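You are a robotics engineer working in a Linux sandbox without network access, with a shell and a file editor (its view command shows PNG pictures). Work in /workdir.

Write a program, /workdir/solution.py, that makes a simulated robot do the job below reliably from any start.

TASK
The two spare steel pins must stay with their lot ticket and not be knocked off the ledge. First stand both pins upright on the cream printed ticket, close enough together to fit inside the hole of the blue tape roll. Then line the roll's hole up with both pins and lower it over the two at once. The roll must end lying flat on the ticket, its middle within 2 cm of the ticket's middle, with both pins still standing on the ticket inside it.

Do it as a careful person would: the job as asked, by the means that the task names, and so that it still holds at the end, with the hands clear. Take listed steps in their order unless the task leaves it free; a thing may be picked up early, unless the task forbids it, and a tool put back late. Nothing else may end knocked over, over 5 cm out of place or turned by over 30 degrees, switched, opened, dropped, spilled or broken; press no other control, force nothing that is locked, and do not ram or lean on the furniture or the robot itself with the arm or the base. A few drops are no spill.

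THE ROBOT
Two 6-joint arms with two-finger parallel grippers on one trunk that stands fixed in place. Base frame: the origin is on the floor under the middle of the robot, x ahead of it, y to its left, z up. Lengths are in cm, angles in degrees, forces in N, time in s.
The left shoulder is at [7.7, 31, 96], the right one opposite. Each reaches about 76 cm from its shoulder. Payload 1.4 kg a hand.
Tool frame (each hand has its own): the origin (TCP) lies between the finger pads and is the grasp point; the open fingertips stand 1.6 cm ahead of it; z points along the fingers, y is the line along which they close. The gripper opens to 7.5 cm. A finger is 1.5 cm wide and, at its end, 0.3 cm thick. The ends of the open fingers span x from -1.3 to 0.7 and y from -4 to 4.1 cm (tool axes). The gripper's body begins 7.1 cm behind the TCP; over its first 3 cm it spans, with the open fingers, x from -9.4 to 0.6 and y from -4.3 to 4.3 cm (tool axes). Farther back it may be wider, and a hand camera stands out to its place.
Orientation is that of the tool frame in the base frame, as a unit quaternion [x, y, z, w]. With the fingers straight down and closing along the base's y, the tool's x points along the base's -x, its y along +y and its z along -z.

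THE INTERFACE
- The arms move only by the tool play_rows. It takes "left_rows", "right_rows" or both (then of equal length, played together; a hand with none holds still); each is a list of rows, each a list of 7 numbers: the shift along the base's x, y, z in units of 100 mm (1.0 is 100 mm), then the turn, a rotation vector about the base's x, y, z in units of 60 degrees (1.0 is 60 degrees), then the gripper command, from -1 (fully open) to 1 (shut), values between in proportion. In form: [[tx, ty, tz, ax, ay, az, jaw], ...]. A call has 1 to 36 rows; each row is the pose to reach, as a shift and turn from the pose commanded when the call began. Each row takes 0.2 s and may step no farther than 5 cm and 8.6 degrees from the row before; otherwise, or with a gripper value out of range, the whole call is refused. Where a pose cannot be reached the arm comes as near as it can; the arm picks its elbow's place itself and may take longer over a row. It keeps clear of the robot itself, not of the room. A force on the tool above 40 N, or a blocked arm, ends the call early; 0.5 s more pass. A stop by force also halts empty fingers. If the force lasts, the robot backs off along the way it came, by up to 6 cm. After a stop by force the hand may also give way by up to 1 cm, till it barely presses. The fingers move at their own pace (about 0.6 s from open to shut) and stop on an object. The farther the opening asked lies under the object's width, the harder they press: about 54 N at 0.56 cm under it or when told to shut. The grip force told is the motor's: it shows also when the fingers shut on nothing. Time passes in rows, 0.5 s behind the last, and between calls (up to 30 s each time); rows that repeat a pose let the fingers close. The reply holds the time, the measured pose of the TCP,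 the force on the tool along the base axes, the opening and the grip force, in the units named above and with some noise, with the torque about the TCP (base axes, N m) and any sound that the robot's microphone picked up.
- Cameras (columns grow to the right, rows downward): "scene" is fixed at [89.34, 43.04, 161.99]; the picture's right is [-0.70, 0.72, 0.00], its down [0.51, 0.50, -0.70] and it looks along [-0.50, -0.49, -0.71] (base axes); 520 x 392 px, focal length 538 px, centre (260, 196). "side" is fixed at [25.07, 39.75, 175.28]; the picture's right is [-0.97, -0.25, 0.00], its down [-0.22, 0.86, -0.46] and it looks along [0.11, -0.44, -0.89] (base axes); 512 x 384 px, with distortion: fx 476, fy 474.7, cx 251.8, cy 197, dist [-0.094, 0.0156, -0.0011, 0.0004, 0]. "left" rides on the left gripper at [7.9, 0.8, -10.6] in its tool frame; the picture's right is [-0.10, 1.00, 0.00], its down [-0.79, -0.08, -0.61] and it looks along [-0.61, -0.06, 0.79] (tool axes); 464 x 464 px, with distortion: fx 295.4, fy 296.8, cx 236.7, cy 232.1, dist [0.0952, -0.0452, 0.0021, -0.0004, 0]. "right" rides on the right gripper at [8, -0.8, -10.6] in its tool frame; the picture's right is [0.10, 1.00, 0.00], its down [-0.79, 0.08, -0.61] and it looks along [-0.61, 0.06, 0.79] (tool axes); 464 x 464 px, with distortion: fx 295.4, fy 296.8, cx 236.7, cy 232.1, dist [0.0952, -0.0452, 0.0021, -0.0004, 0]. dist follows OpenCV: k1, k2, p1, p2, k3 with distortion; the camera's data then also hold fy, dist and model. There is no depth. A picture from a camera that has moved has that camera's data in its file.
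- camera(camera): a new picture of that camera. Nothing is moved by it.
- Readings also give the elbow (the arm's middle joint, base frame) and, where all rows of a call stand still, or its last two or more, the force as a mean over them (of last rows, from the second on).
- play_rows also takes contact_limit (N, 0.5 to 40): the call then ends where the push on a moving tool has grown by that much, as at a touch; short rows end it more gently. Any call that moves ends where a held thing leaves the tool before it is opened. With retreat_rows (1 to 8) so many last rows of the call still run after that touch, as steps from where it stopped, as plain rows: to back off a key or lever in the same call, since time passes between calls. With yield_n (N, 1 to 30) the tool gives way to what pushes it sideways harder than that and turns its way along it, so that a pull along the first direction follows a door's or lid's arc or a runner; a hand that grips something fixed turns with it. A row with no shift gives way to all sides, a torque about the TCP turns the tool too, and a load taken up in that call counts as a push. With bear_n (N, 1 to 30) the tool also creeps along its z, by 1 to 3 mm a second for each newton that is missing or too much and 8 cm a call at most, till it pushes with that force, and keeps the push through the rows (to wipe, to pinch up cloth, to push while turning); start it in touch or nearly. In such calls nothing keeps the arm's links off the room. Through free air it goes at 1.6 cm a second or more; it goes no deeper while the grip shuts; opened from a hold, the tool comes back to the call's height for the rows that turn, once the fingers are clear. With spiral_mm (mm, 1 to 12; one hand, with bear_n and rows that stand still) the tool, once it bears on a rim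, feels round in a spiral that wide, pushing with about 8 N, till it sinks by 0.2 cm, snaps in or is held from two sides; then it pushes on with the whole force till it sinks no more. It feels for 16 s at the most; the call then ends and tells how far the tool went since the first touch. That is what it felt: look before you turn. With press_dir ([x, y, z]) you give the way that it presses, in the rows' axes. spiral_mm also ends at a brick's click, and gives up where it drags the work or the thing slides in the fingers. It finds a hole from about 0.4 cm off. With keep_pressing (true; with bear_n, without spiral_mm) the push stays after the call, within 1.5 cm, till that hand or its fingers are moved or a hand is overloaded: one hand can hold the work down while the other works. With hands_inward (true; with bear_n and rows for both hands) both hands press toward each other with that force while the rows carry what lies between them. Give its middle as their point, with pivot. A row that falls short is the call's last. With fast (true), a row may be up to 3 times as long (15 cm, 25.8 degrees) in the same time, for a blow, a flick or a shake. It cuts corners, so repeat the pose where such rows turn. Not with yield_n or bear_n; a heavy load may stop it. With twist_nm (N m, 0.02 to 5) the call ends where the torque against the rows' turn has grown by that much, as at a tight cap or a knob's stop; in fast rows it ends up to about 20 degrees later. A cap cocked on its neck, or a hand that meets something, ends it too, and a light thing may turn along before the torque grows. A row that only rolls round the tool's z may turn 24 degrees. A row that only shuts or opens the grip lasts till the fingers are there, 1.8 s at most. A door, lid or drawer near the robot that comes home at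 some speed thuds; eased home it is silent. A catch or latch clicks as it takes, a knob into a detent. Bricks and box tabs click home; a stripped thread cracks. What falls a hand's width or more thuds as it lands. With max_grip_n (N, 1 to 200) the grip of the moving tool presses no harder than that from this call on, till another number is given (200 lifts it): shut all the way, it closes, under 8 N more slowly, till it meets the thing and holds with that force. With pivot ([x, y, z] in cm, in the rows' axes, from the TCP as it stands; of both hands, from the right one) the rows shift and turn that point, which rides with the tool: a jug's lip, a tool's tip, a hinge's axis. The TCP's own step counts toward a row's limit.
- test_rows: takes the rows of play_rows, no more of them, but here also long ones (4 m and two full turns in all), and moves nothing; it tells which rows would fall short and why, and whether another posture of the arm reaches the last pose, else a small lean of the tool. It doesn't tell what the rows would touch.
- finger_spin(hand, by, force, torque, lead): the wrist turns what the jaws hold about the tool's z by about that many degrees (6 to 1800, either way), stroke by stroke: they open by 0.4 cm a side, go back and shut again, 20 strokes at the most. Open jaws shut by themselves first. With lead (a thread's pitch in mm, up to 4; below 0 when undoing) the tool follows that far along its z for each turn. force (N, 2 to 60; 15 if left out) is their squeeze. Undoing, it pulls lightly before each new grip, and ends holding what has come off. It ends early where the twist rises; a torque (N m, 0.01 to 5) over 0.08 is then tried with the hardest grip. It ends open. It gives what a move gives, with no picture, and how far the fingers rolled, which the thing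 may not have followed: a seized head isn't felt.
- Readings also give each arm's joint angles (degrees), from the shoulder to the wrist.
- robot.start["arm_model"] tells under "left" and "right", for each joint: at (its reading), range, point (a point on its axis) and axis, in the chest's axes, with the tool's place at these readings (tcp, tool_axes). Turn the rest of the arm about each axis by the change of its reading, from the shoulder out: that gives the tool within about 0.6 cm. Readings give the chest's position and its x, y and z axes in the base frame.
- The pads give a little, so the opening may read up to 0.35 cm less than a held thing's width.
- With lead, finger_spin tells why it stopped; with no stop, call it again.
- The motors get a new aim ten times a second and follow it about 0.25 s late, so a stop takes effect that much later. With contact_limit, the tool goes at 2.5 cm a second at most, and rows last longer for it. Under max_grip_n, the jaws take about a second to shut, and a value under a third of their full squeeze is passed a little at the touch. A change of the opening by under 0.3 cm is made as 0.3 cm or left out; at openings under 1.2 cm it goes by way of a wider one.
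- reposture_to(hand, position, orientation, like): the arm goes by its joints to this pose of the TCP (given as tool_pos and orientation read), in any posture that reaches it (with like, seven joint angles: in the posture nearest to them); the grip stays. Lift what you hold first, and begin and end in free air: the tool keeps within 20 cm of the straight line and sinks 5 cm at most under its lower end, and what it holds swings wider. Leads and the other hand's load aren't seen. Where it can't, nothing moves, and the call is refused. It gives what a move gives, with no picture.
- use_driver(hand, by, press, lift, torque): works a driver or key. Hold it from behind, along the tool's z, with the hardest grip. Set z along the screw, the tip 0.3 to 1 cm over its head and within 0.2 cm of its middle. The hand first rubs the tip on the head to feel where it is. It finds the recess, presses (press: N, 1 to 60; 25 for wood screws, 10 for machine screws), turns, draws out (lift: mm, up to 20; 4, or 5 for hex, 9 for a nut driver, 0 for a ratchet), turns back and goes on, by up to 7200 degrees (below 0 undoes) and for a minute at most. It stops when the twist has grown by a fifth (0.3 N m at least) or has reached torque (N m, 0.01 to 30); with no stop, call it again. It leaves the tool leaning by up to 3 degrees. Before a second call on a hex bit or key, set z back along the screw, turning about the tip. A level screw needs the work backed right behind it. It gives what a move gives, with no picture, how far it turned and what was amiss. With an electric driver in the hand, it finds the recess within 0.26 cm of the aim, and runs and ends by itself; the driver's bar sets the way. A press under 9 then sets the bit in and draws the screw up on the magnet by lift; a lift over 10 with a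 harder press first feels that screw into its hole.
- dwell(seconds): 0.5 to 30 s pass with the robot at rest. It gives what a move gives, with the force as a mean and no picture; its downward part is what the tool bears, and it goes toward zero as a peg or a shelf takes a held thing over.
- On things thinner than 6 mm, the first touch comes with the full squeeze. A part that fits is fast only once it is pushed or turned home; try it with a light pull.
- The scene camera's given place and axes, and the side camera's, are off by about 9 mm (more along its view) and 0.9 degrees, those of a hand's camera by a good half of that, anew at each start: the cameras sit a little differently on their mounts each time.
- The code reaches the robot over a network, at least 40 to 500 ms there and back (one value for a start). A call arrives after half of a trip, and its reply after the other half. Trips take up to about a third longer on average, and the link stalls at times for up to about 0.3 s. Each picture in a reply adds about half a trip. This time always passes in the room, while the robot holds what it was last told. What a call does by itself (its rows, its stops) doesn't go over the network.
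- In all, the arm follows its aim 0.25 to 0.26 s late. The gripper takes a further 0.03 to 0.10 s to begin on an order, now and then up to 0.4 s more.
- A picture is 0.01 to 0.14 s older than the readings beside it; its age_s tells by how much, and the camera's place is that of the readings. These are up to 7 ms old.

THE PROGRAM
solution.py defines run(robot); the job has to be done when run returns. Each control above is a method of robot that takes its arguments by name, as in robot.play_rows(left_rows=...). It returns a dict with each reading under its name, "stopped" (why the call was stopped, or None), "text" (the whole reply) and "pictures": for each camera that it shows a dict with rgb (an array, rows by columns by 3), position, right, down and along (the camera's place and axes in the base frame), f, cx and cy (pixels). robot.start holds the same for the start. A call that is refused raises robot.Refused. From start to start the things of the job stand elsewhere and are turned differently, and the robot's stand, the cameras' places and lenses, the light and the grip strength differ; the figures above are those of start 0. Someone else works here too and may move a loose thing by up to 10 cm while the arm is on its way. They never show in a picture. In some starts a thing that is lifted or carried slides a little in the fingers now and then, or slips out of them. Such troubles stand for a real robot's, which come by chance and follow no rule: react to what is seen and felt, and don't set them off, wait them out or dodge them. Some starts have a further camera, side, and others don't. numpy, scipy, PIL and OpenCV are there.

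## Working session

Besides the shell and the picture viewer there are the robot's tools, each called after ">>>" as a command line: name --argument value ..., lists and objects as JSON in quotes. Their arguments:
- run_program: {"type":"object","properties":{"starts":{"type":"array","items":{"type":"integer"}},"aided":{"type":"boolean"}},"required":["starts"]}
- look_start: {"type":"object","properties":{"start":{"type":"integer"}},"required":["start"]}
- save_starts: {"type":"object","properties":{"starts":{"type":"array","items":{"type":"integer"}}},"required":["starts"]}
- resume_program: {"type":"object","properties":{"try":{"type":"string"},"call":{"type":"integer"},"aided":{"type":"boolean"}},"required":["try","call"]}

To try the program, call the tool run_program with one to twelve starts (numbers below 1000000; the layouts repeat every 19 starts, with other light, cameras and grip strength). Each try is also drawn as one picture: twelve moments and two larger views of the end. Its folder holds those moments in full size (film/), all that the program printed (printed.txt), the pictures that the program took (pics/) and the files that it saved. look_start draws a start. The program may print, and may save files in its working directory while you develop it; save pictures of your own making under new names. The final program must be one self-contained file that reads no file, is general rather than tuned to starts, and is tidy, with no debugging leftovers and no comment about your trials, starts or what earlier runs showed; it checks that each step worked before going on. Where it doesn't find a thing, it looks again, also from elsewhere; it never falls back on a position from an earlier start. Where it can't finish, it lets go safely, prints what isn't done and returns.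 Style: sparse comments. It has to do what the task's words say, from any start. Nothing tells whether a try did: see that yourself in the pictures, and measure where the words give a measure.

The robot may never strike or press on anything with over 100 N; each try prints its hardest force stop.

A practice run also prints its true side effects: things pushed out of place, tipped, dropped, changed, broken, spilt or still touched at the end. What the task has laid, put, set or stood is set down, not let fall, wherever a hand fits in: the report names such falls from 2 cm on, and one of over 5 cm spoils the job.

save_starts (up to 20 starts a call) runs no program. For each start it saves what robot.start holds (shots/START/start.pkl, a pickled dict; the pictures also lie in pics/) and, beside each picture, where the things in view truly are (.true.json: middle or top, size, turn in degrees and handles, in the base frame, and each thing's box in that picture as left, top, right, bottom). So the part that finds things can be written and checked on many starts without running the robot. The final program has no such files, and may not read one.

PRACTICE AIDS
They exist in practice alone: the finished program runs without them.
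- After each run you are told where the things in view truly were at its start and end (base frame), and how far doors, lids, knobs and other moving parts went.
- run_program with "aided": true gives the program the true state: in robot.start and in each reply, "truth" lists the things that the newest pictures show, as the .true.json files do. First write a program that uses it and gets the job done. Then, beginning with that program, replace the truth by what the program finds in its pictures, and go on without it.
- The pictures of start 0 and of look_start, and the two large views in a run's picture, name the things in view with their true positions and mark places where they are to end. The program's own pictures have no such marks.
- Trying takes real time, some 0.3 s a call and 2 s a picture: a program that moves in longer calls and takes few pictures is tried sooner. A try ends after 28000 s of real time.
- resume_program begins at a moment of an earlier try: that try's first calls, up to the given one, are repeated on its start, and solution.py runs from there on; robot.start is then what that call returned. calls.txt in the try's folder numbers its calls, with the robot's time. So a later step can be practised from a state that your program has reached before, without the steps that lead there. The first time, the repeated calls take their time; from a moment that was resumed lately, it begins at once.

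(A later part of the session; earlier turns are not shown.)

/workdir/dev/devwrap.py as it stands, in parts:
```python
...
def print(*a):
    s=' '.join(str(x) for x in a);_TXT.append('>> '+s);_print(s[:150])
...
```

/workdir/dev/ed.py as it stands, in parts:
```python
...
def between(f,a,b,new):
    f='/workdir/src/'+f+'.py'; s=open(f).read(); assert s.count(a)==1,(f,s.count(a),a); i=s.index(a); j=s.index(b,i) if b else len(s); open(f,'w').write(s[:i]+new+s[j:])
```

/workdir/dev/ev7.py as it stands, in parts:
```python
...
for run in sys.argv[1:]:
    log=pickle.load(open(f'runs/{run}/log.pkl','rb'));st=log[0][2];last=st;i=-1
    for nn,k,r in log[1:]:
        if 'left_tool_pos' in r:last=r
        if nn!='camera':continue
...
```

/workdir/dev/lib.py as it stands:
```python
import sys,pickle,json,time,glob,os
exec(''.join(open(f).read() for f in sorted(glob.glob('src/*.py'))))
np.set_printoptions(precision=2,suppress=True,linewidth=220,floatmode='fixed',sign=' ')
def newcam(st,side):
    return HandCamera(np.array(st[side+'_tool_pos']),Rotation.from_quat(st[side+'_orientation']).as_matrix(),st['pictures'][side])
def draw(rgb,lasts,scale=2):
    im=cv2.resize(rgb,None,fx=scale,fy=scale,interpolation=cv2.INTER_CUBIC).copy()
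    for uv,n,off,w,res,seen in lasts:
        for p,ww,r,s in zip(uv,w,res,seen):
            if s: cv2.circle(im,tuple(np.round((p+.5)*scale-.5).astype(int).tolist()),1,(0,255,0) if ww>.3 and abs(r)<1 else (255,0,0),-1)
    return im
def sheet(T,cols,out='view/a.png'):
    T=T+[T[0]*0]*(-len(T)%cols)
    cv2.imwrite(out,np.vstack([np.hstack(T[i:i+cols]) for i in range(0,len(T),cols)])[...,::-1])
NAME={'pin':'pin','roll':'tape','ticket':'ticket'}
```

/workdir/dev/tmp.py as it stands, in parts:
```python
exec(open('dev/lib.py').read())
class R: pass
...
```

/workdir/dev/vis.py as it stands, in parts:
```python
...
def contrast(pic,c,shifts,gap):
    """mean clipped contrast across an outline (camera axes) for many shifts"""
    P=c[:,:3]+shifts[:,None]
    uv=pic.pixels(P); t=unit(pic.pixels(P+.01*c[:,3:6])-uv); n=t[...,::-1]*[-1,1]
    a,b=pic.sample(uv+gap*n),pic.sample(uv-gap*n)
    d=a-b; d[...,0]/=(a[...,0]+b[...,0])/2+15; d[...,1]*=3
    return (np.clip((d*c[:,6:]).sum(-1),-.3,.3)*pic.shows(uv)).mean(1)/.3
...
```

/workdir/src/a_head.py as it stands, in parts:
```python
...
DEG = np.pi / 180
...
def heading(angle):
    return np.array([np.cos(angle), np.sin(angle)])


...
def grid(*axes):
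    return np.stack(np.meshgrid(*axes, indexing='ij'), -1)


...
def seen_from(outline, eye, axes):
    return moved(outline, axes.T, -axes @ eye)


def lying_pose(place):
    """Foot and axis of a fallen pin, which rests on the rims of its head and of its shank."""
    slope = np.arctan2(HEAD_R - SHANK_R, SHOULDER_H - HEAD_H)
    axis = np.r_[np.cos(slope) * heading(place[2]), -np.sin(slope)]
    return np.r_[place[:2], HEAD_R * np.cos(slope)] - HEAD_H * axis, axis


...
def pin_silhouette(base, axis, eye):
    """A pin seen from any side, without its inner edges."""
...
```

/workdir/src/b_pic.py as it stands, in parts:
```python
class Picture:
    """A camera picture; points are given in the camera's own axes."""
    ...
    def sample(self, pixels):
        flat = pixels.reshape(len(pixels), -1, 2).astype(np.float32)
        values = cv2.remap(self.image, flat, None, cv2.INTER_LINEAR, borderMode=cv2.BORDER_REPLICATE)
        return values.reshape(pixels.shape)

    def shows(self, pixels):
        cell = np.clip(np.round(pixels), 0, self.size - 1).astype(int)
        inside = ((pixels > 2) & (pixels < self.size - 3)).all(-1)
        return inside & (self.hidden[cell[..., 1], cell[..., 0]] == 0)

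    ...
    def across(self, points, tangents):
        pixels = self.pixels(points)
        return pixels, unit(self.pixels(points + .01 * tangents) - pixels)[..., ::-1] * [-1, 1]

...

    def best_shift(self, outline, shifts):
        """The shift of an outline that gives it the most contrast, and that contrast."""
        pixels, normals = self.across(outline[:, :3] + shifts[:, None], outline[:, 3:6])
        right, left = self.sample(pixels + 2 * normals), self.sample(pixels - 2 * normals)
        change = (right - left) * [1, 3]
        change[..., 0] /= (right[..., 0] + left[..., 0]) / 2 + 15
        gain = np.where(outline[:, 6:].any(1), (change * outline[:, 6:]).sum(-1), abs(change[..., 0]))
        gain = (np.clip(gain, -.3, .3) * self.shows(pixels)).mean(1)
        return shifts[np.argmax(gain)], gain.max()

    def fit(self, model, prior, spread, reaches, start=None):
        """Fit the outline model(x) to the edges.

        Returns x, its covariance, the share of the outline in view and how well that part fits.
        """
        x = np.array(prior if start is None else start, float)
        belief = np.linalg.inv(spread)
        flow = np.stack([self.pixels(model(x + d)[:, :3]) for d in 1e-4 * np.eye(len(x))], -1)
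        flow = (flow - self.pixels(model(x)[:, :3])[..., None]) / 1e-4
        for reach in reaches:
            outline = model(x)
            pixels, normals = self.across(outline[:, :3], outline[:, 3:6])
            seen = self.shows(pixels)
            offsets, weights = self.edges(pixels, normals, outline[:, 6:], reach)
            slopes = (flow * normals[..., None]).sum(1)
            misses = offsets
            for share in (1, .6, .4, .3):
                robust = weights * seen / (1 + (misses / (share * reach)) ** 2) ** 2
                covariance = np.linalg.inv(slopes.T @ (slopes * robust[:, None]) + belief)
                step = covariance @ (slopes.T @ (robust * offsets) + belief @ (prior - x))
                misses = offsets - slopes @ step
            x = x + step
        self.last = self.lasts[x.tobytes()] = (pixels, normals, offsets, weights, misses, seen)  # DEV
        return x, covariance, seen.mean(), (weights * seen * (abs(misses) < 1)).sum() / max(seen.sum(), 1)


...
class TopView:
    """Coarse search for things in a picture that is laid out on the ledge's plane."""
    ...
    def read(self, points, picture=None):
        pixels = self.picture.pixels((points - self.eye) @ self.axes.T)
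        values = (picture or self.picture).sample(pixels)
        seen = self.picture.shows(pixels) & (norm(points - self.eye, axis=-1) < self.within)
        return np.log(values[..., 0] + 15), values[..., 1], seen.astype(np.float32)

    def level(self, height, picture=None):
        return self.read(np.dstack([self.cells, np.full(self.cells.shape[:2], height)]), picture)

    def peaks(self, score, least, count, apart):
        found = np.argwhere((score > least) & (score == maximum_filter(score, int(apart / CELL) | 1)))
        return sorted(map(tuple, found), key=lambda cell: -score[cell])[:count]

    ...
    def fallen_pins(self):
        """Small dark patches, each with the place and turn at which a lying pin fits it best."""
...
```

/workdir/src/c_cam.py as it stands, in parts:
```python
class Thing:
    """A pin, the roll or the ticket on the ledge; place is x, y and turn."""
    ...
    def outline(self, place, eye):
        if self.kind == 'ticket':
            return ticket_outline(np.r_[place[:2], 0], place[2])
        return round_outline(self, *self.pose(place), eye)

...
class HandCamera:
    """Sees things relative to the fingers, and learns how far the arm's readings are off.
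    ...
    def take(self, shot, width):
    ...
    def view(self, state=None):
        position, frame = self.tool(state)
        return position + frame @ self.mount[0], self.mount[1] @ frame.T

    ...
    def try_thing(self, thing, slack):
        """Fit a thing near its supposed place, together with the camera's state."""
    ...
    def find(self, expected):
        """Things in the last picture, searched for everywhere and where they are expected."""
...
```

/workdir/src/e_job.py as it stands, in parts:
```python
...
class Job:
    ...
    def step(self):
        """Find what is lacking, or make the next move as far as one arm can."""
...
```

```bash
cd /workdir; cat dev/ed.py; cat > dev/ev8.py <<'E'
exec(open('dev/lib.py').read())
def load():
    D=[]
    for run in sorted(glob.glob('runs/012_*'))+['runs/013_start44']:
        log=pickle.load(open(f'{run}/log.pkl','rb'));st=log[0][2];last=st;i=-1
        for nn,k,r in log[1:]:
            if 'left_tool_pos' in r:last=r
            if nn!='camera':continue
            i+=1;side=k['camera']
            if not r.get('tag','').endswith('look_at'): continue
            if '013' in run:
                if i>24: continue
                r['truth']=[dict(name='pin',tilt=100 if i>6 else 0,centre=[54.9,25.7,76.3])]
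            cam=newcam(st,side);cam.take(st['pictures'][side],7.49);cam.take(r['pictures'][side],last[side+'_width']);cam.find([])
            D.append((run,i,r,side,last[side+'_width'],{k:v for k,v in cam.__dict__.items() if k not in('picture','plain','trace')},cam.picture.hidden))
    pickle.dump(D,open('/tmp/ly2.pkl','wb'))
if not os.path.exists('/tmp/ly2.pkl'): load()
D=pickle.load(open('/tmp/ly2.pkl','rb'));T=[];Q=[];B=[];TB=[];t0=time.time()
for run,i,r,side,w,d,hid in D:
    cam=HandCamera.__new__(HandCamera);cam.__dict__.update(d);cam.picture=Picture(r['pictures'][side]);cam.picture.hidden=hid;cam.trace=[]
    tr=[np.array(t['centre'][:2]) for t in r['truth'] if 'pin' in t['name'] and t['tilt']>50]
    eye,A=cam.view();q=0;best=None
    for g,p in TopView(cam.picture,eye,A,np.clip(2.3*eye[2],22,38)).fallen_pins():
        cam.try_thing(Thing('pin',p,True),3)
    rgb=r['pictures'][side]['rgb']
    def crop(t):
        c=t[-1][0].mean(0);im=draw(np.pad(rgb,((50,50),(50,50),(0,0))),[(t[-1][0]+50,*t[-1][1:])],2)
        x,y=np.clip(c,0,463).astype(int)*2;im=im[y:y+200,x:x+200].copy();cv2.putText(im,'%.2f'%t[4],(5,20),0,.6,(255,255,0),2);return im
    for t in cam.trace:
        if t[3]<.85: continue
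        if any(norm(c-t[2][3:5])<4.5 for c in tr):
            if t[4]>q: q,best=t[4],t
        else: B.append(t[4]);TB.append((t[4],len(TB),crop(t)))
    if r['tag'].startswith('_run') or (q>.5 and '013' in run):
        Q.append(q)
        if best: T.append((q,len(T),crop(best)))
print(len(D),'s/pic %.2f'%((time.time()-t0)/len(D)));print(np.sort(Q));print(np.sort(B)[-9:])
sheet([t[2] for t in sorted(T)[:27]]+[t[2] for t in sorted(TB)[-9:]],9)
E
python dev/ev8.py
```

```text
def sub(f,a,b):
    f='/workdir/src/'+f+'.py'; s=open(f).read(); assert s.count(a)==1,(f,s.count(a),a); open(f,'w').write(s.replace(a,b))
def between(f,a,b,new):
    f='/workdir/src/'+f+'.py'; s=open(f).read(); assert s.count(a)==1,(f,s.count(a),a); i=s.index(a); j=s.index(b,i) if b else len(s); open(f,'w').write(s[:i]+new+s[j:])
91 s/pic 0.29
[ 0.00  0.46  0.48  0.50  0.51  0.51  0.54  0.56  0.57  0.57  0.59  0.60  0.60  0.60  0.61  0.63  0.64  0.64  0.66  0.66  0.69  0.74  0.79  0.81  0.83  0.85  0.85  0.86  0.86  0.86  0.87  0.89  0.90  0.90  0.90  0.90
  0.91  0.91  0.92  0.92  0.93  0.94  0.94  0.97  0.97  0.98  1.00]
[ 0.67  0.69  0.69  0.69  0.70  0.70  0.72  0.75  0.78]
```

View /workdir/view/a.png

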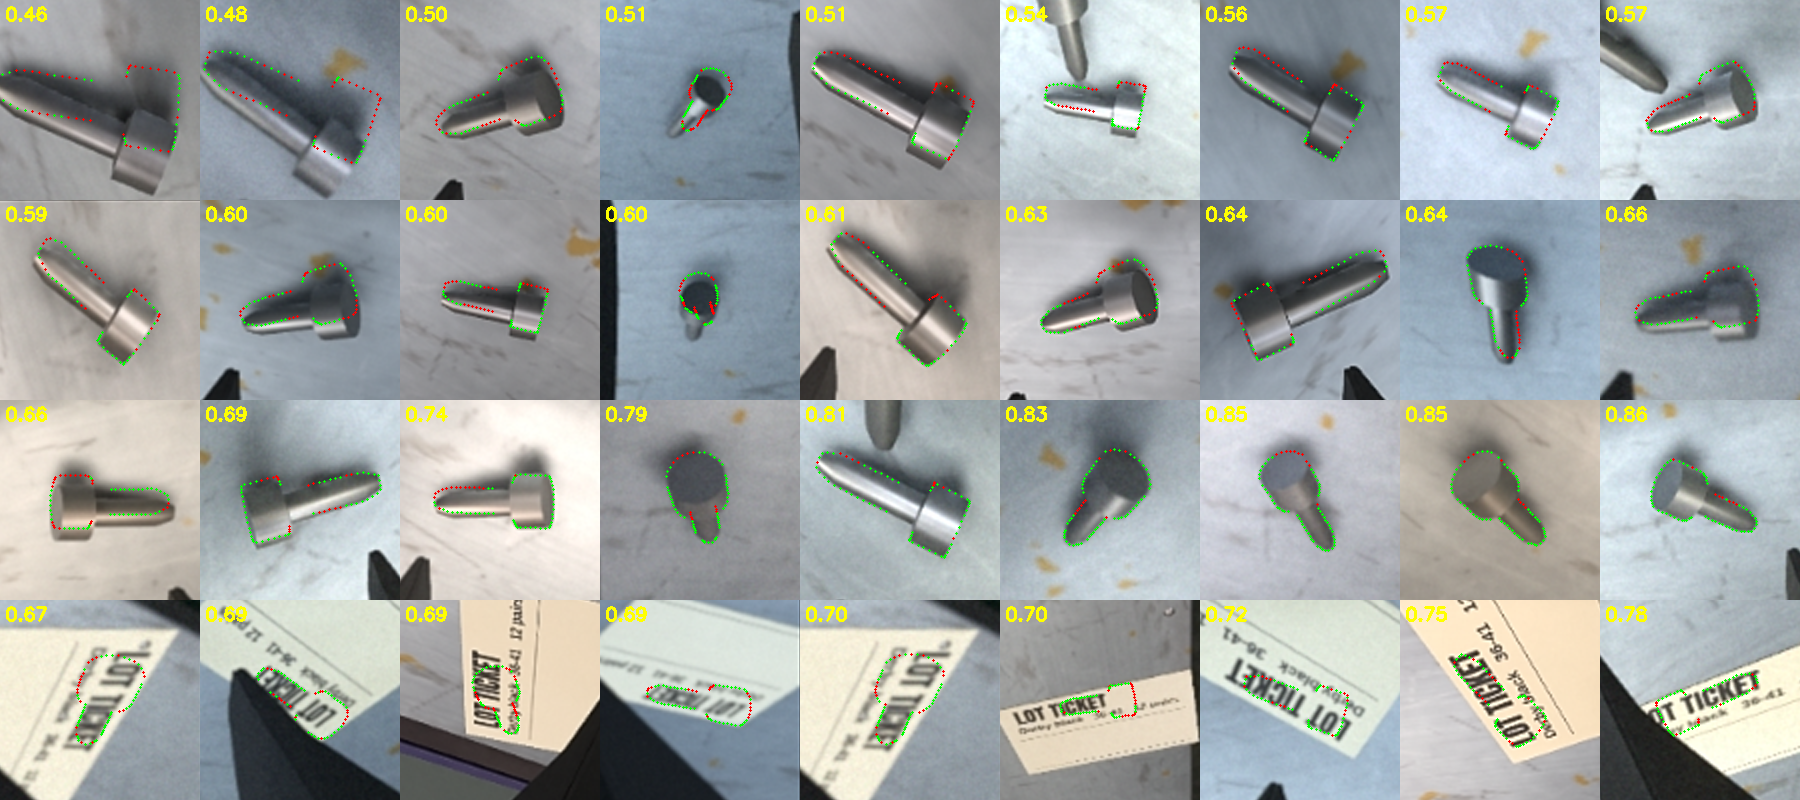

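```bash
cd /workdir; cp -r src src_v2; python - <<'E'
exec(open('dev/ed.py').read())
between('b_pic','    def best_shift(','    def fit(','''    def best_shift(self, outline, shifts):
        """The shift of an outline that gives it the most contrast, and that contrast."""
        pixels, normals = self.across(outline[:, :3] + shifts[:, None], outline[:, 3:6])

        def change(step):
            right, left = self.sample(pixels + step), self.sample(pixels - step)
            return (right - left) * [1, 3] / np.dstack([(right + left)[..., 0] / 2 + 15, np.ones(step.shape[:2])])

        if outline[:, 6:].any():
            gain = np.clip((change(2 * normals) * outline[:, 6:]).sum(-1), -.3, .3)
        else:
            sharp = norm(change(1.5 * normals) - .3 * change(5 * normals), axis=-1)
            gain = np.tanh((sharp - norm(change(1.5 * normals[..., ::-1] * [1, -1]), axis=-1)) / .06)
        gain = (gain * self.shows(pixels)).mean(1)
        return shifts[np.argmax(gain)], gain.max()

''')
E
python dev/ev8.py
```

```text
91 s/pic 0.44
[ 0.00  0.34  0.38  0.47  0.53  0.61  0.64  0.68  0.70  0.74  0.78  0.78  0.79  0.81  0.83  0.83  0.84  0.84  0.85  0.85  0.85  0.85  0.86  0.86  0.87  0.89  0.89  0.89  0.89  0.89  0.90  0.90  0.90  0.90  0.91  0.91
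  0.91  0.92  0.92  0.92  0.93  0.94  0.94  0.94  0.97  0.97  0.98  1.00]
[ 0.63  0.63  0.64  0.64  0.67  0.68  0.69  0.73  0.73]
```

View /workdir/view/a.png

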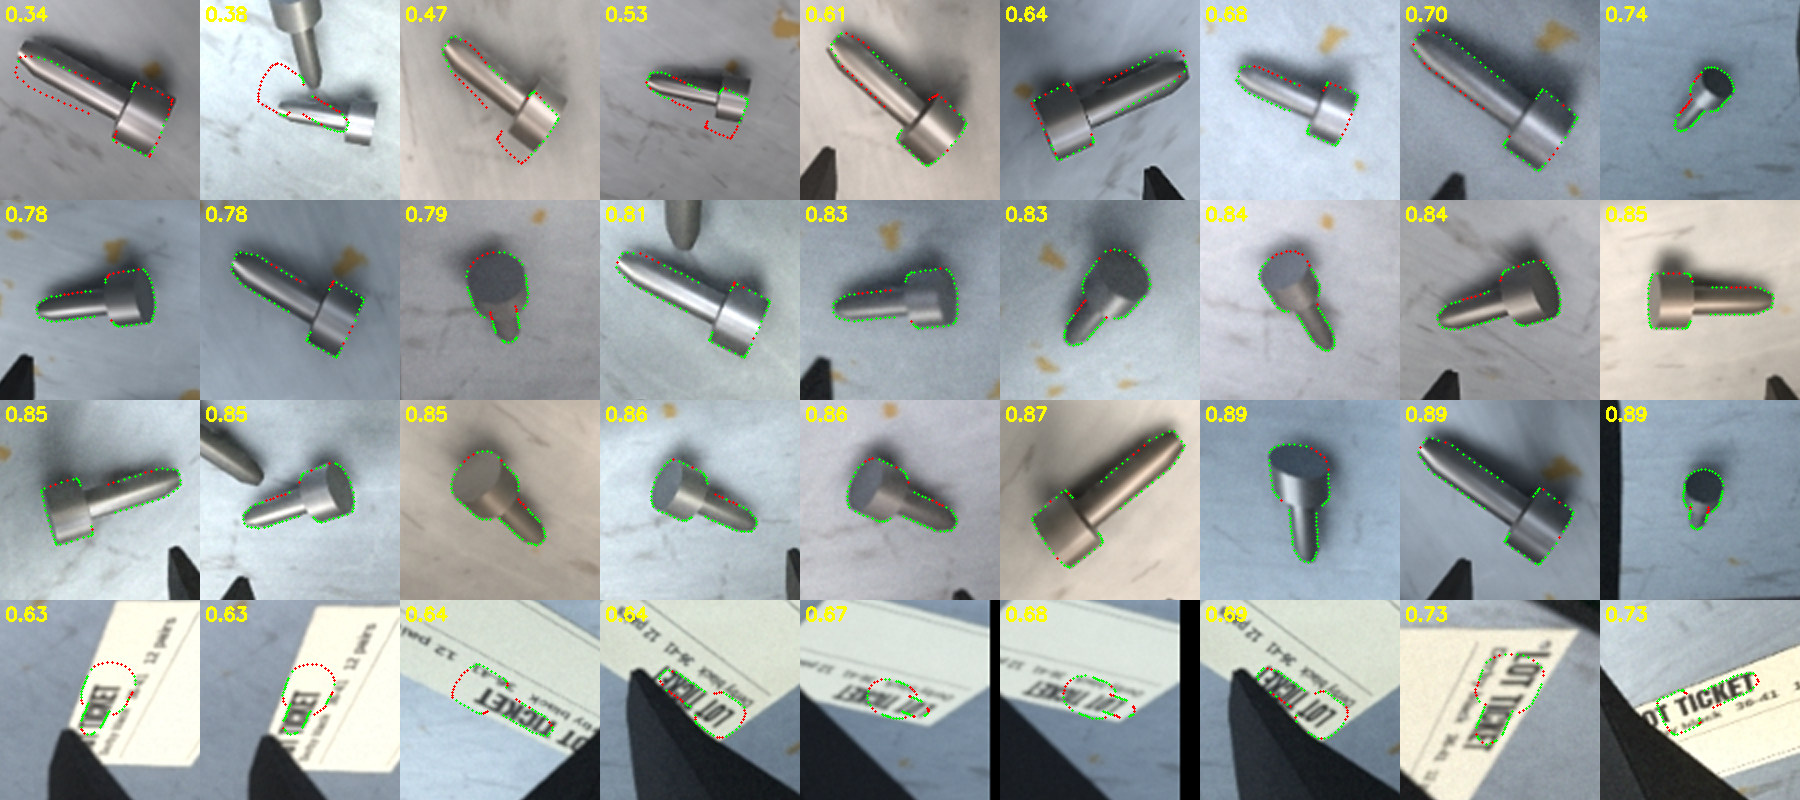

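```bash
cd /workdir; python - <<'E'
exec(open('dev/ed.py').read())
between('b_pic','    def fallen_pins(','','''    def fallen_pins(self):
        """Places and turns at which a lying pin fits one of the small dark patches."""
        light, _, seen = self.level(.7)
        light = cv2.erode(light, np.ones((3, 3), np.uint8))
        ground = cv2.morphologyEx(light, cv2.MORPH_CLOSE, np.ones((13, 13), np.uint8))
        usable = (ground > self.picture.lit) * cv2.erode(seen, np.ones((5, 5), np.uint8))
        dark = cv2.GaussianBlur(np.minimum(ground - light, .6) * usable, (0, 0), 3)
        shifts = grid(*[np.arange(-1.6, 1.7, .16)] * 2, [0]).reshape(-1, 3) @ self.axes.T
        options = []
        for cell in self.peaks(dark, .1, 6, 4):
            for turn in np.arange(0, 360, 9) * DEG:
                place = np.r_[self.cells[cell] - .4 * heading(turn), turn]
                outline = seen_from(pin_silhouette(*lying_pose(place), self.eye), self.eye, self.axes)
                shift, gain = self.picture.best_shift(outline[::2], shifts)
                options.append((gain, place + shift @ self.axes))
        return sorted(options, key=lambda option: -option[0])[:8]
''')
E
python dev/ev8.py
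```

```text
91 s/pic 1.25
[ 0.00  0.00  0.00  0.70  0.70  0.70  0.71  0.74  0.74  0.78  0.79  0.79  0.82  0.83  0.83  0.83  0.84  0.84  0.85  0.85  0.85  0.85  0.85  0.86  0.86  0.88  0.89  0.89  0.89  0.90  0.90  0.90  0.90  0.90  0.91  0.91
  0.91  0.92  0.92  0.92  0.93  0.94  0.94  0.94  0.97  0.97  0.98  1.00]
[ 0.73  0.74  0.74  0.75  0.76  0.76  0.79  0.80  0.81]
```

```bash
cd /workdir; python - <<'E'
s=open('dev/ev8.py').read()
s=s.replace("        cam.try_thing(Thing('pin',p,True),3)\n","        cam.try_thing(Thing('pin',p,True),3)\n        G[any(norm(c-p[:2])<4.5 for c in tr)].append(g)\n    if G[1]: GT.append(max(G[1]))\n    if G[0]: GF.append(max(G[0]))\n")
s=s.replace("q=0;best=None","q=0;best=None;G=[[],[]]").replace("TB=[];","TB=[];GT=[];GF=[];")
s=s.replace("        Q.append(q)\n","        Q.append(q)\n        if q<.5: print(run,i)\n")
s+="print(np.sort(GT));print(np.sort(GF)[-12:])\n"
open('dev/ev8.py','w').write(s)
E
python dev/ev8.py
```

```text
runs/012_start1 14
runs/012_start14 10
runs/012_start9 28
91 s/pic 1.17
[ 0.00  0.00  0.00  0.70  0.70  0.70  0.71  0.74  0.74  0.78  0.79  0.79  0.82  0.83  0.83  0.83  0.84  0.84  0.85  0.85  0.85  0.85  0.85  0.86  0.86  0.88  0.89  0.89  0.89  0.90  0.90  0.90  0.90  0.90  0.91  0.91
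  0.91  0.92  0.92  0.92  0.93  0.94  0.94  0.94  0.97  0.97  0.98  1.00]
[ 0.73  0.74  0.74  0.75  0.76  0.76  0.79  0.80  0.81]
[ 0.42  0.48  0.50  0.50  0.50  0.50  0.52  0.53  0.55  0.55  0.56  0.57  0.61  0.63  0.64  0.65  0.65  0.66  0.68  0.69  0.70  0.71  0.71  0.72  0.73  0.74  0.74  0.74  0.76  0.77  0.77  0.78  0.78  0.79  0.79  0.80
  0.80  0.80  0.81  0.83  0.84  0.85  0.87  0.91  0.92]
[ 0.67  0.67  0.67  0.67  0.68  0.68  0.68  0.68  0.68  0.69  0.70  0.70]
```

```bash
cd /workdir; cat > dev/tmp.py <<'E'
exec(open('dev/lib.py').read())
D=pickle.load(open('/tmp/ly2.pkl','rb'));T=[]
for run,i,r,side,w,d,hid in D:
    if (run[9:],i) not in (('start1',14),('start14',10),('start9',28)): continue
    cam=HandCamera.__new__(HandCamera);cam.__dict__.update(d);cam.picture=Picture(r['pictures'][side]);cam.picture.hidden=hid;cam.trace=[]
    eye,A=cam.view()
    for g,p in TopView(cam.picture,eye,A,np.clip(2.3*eye[2],22,38)).fallen_pins():
        cam.try_thing(Thing('pin',p,True),3)
    im=r['pictures'][side]['rgb'].copy();im[hid>0]//=2
    T.append(draw(im,[t[-1] for t in cam.trace],1))
sheet(T,3)
E
python dev/tmp.py
```

```text
(no output)
```

View /workdir/view/a.png

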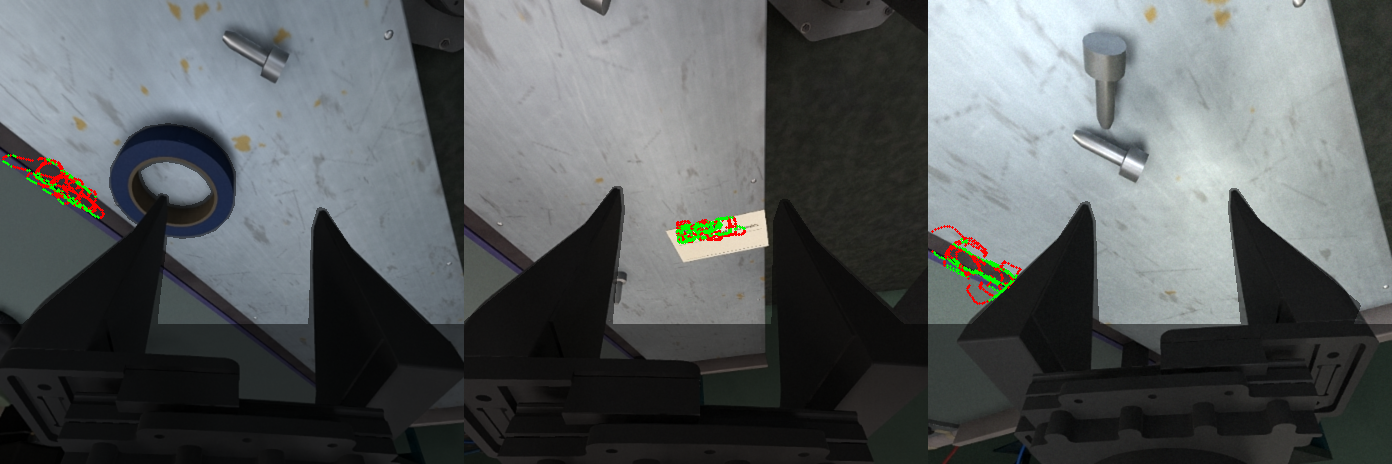

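```bash
cd /workdir; python - <<'E'
exec(open('dev/ed.py').read())
between('b_pic','        options = []\n        for cell in self.peaks(dark','','''        found = []
        for cell in self.peaks(dark, .1, 6, 4):
            options = []
            for turn in np.arange(0, 360, 9) * DEG:
                place = np.r_[self.cells[cell] - .4 * heading(turn), turn]
                outline = seen_from(pin_silhouette(*lying_pose(place), self.eye), self.eye, self.axes)
                shift, gain = self.picture.best_shift(outline[::2], shifts)
                options.append((gain, place + shift @ self.axes))
            found += sorted(options, key=lambda option: -option[0])[:3]
        return [(gain, place) for gain, place in found if gain > .35]
''')
E
sed -i 's/np.clip(2.3\*eye\[2\],22,38)/28/' dev/ev8.py; python dev/ev8.py
```

```text
runs/012_start14 10
91 s/pic 0.41
[ 0.00  0.62  0.66  0.70  0.71  0.78  0.78  0.79  0.82  0.83  0.83  0.83  0.83  0.84  0.84  0.84  0.85  0.85  0.85  0.85  0.86  0.86  0.86  0.87  0.89  0.89  0.90  0.90  0.90  0.90  0.91  0.91  0.91  0.92  0.92  0.93
  0.93  0.93  0.94  0.97  0.97  0.98  1.00]
[ 0.58  0.58  0.60  0.63  0.64  0.65  0.66  0.67  0.69]
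[ 0.42  0.42  0.45  0.47  0.48  0.49  0.52  0.54  0.55  0.56  0.57  0.58  0.61  0.63  0.65  0.65  0.66  0.66  0.66  0.68  0.69  0.70  0.70  0.71  0.72  0.73  0.76  0.77  0.77  0.78  0.81  0.81  0.82  0.83  0.84  0.85
  0.85  0.85  0.88  0.88  0.90  0.91]
[ 0.51  0.51  0.51  0.53  0.53  0.54  0.55  0.55  0.56  0.60  0.61  0.64]
```

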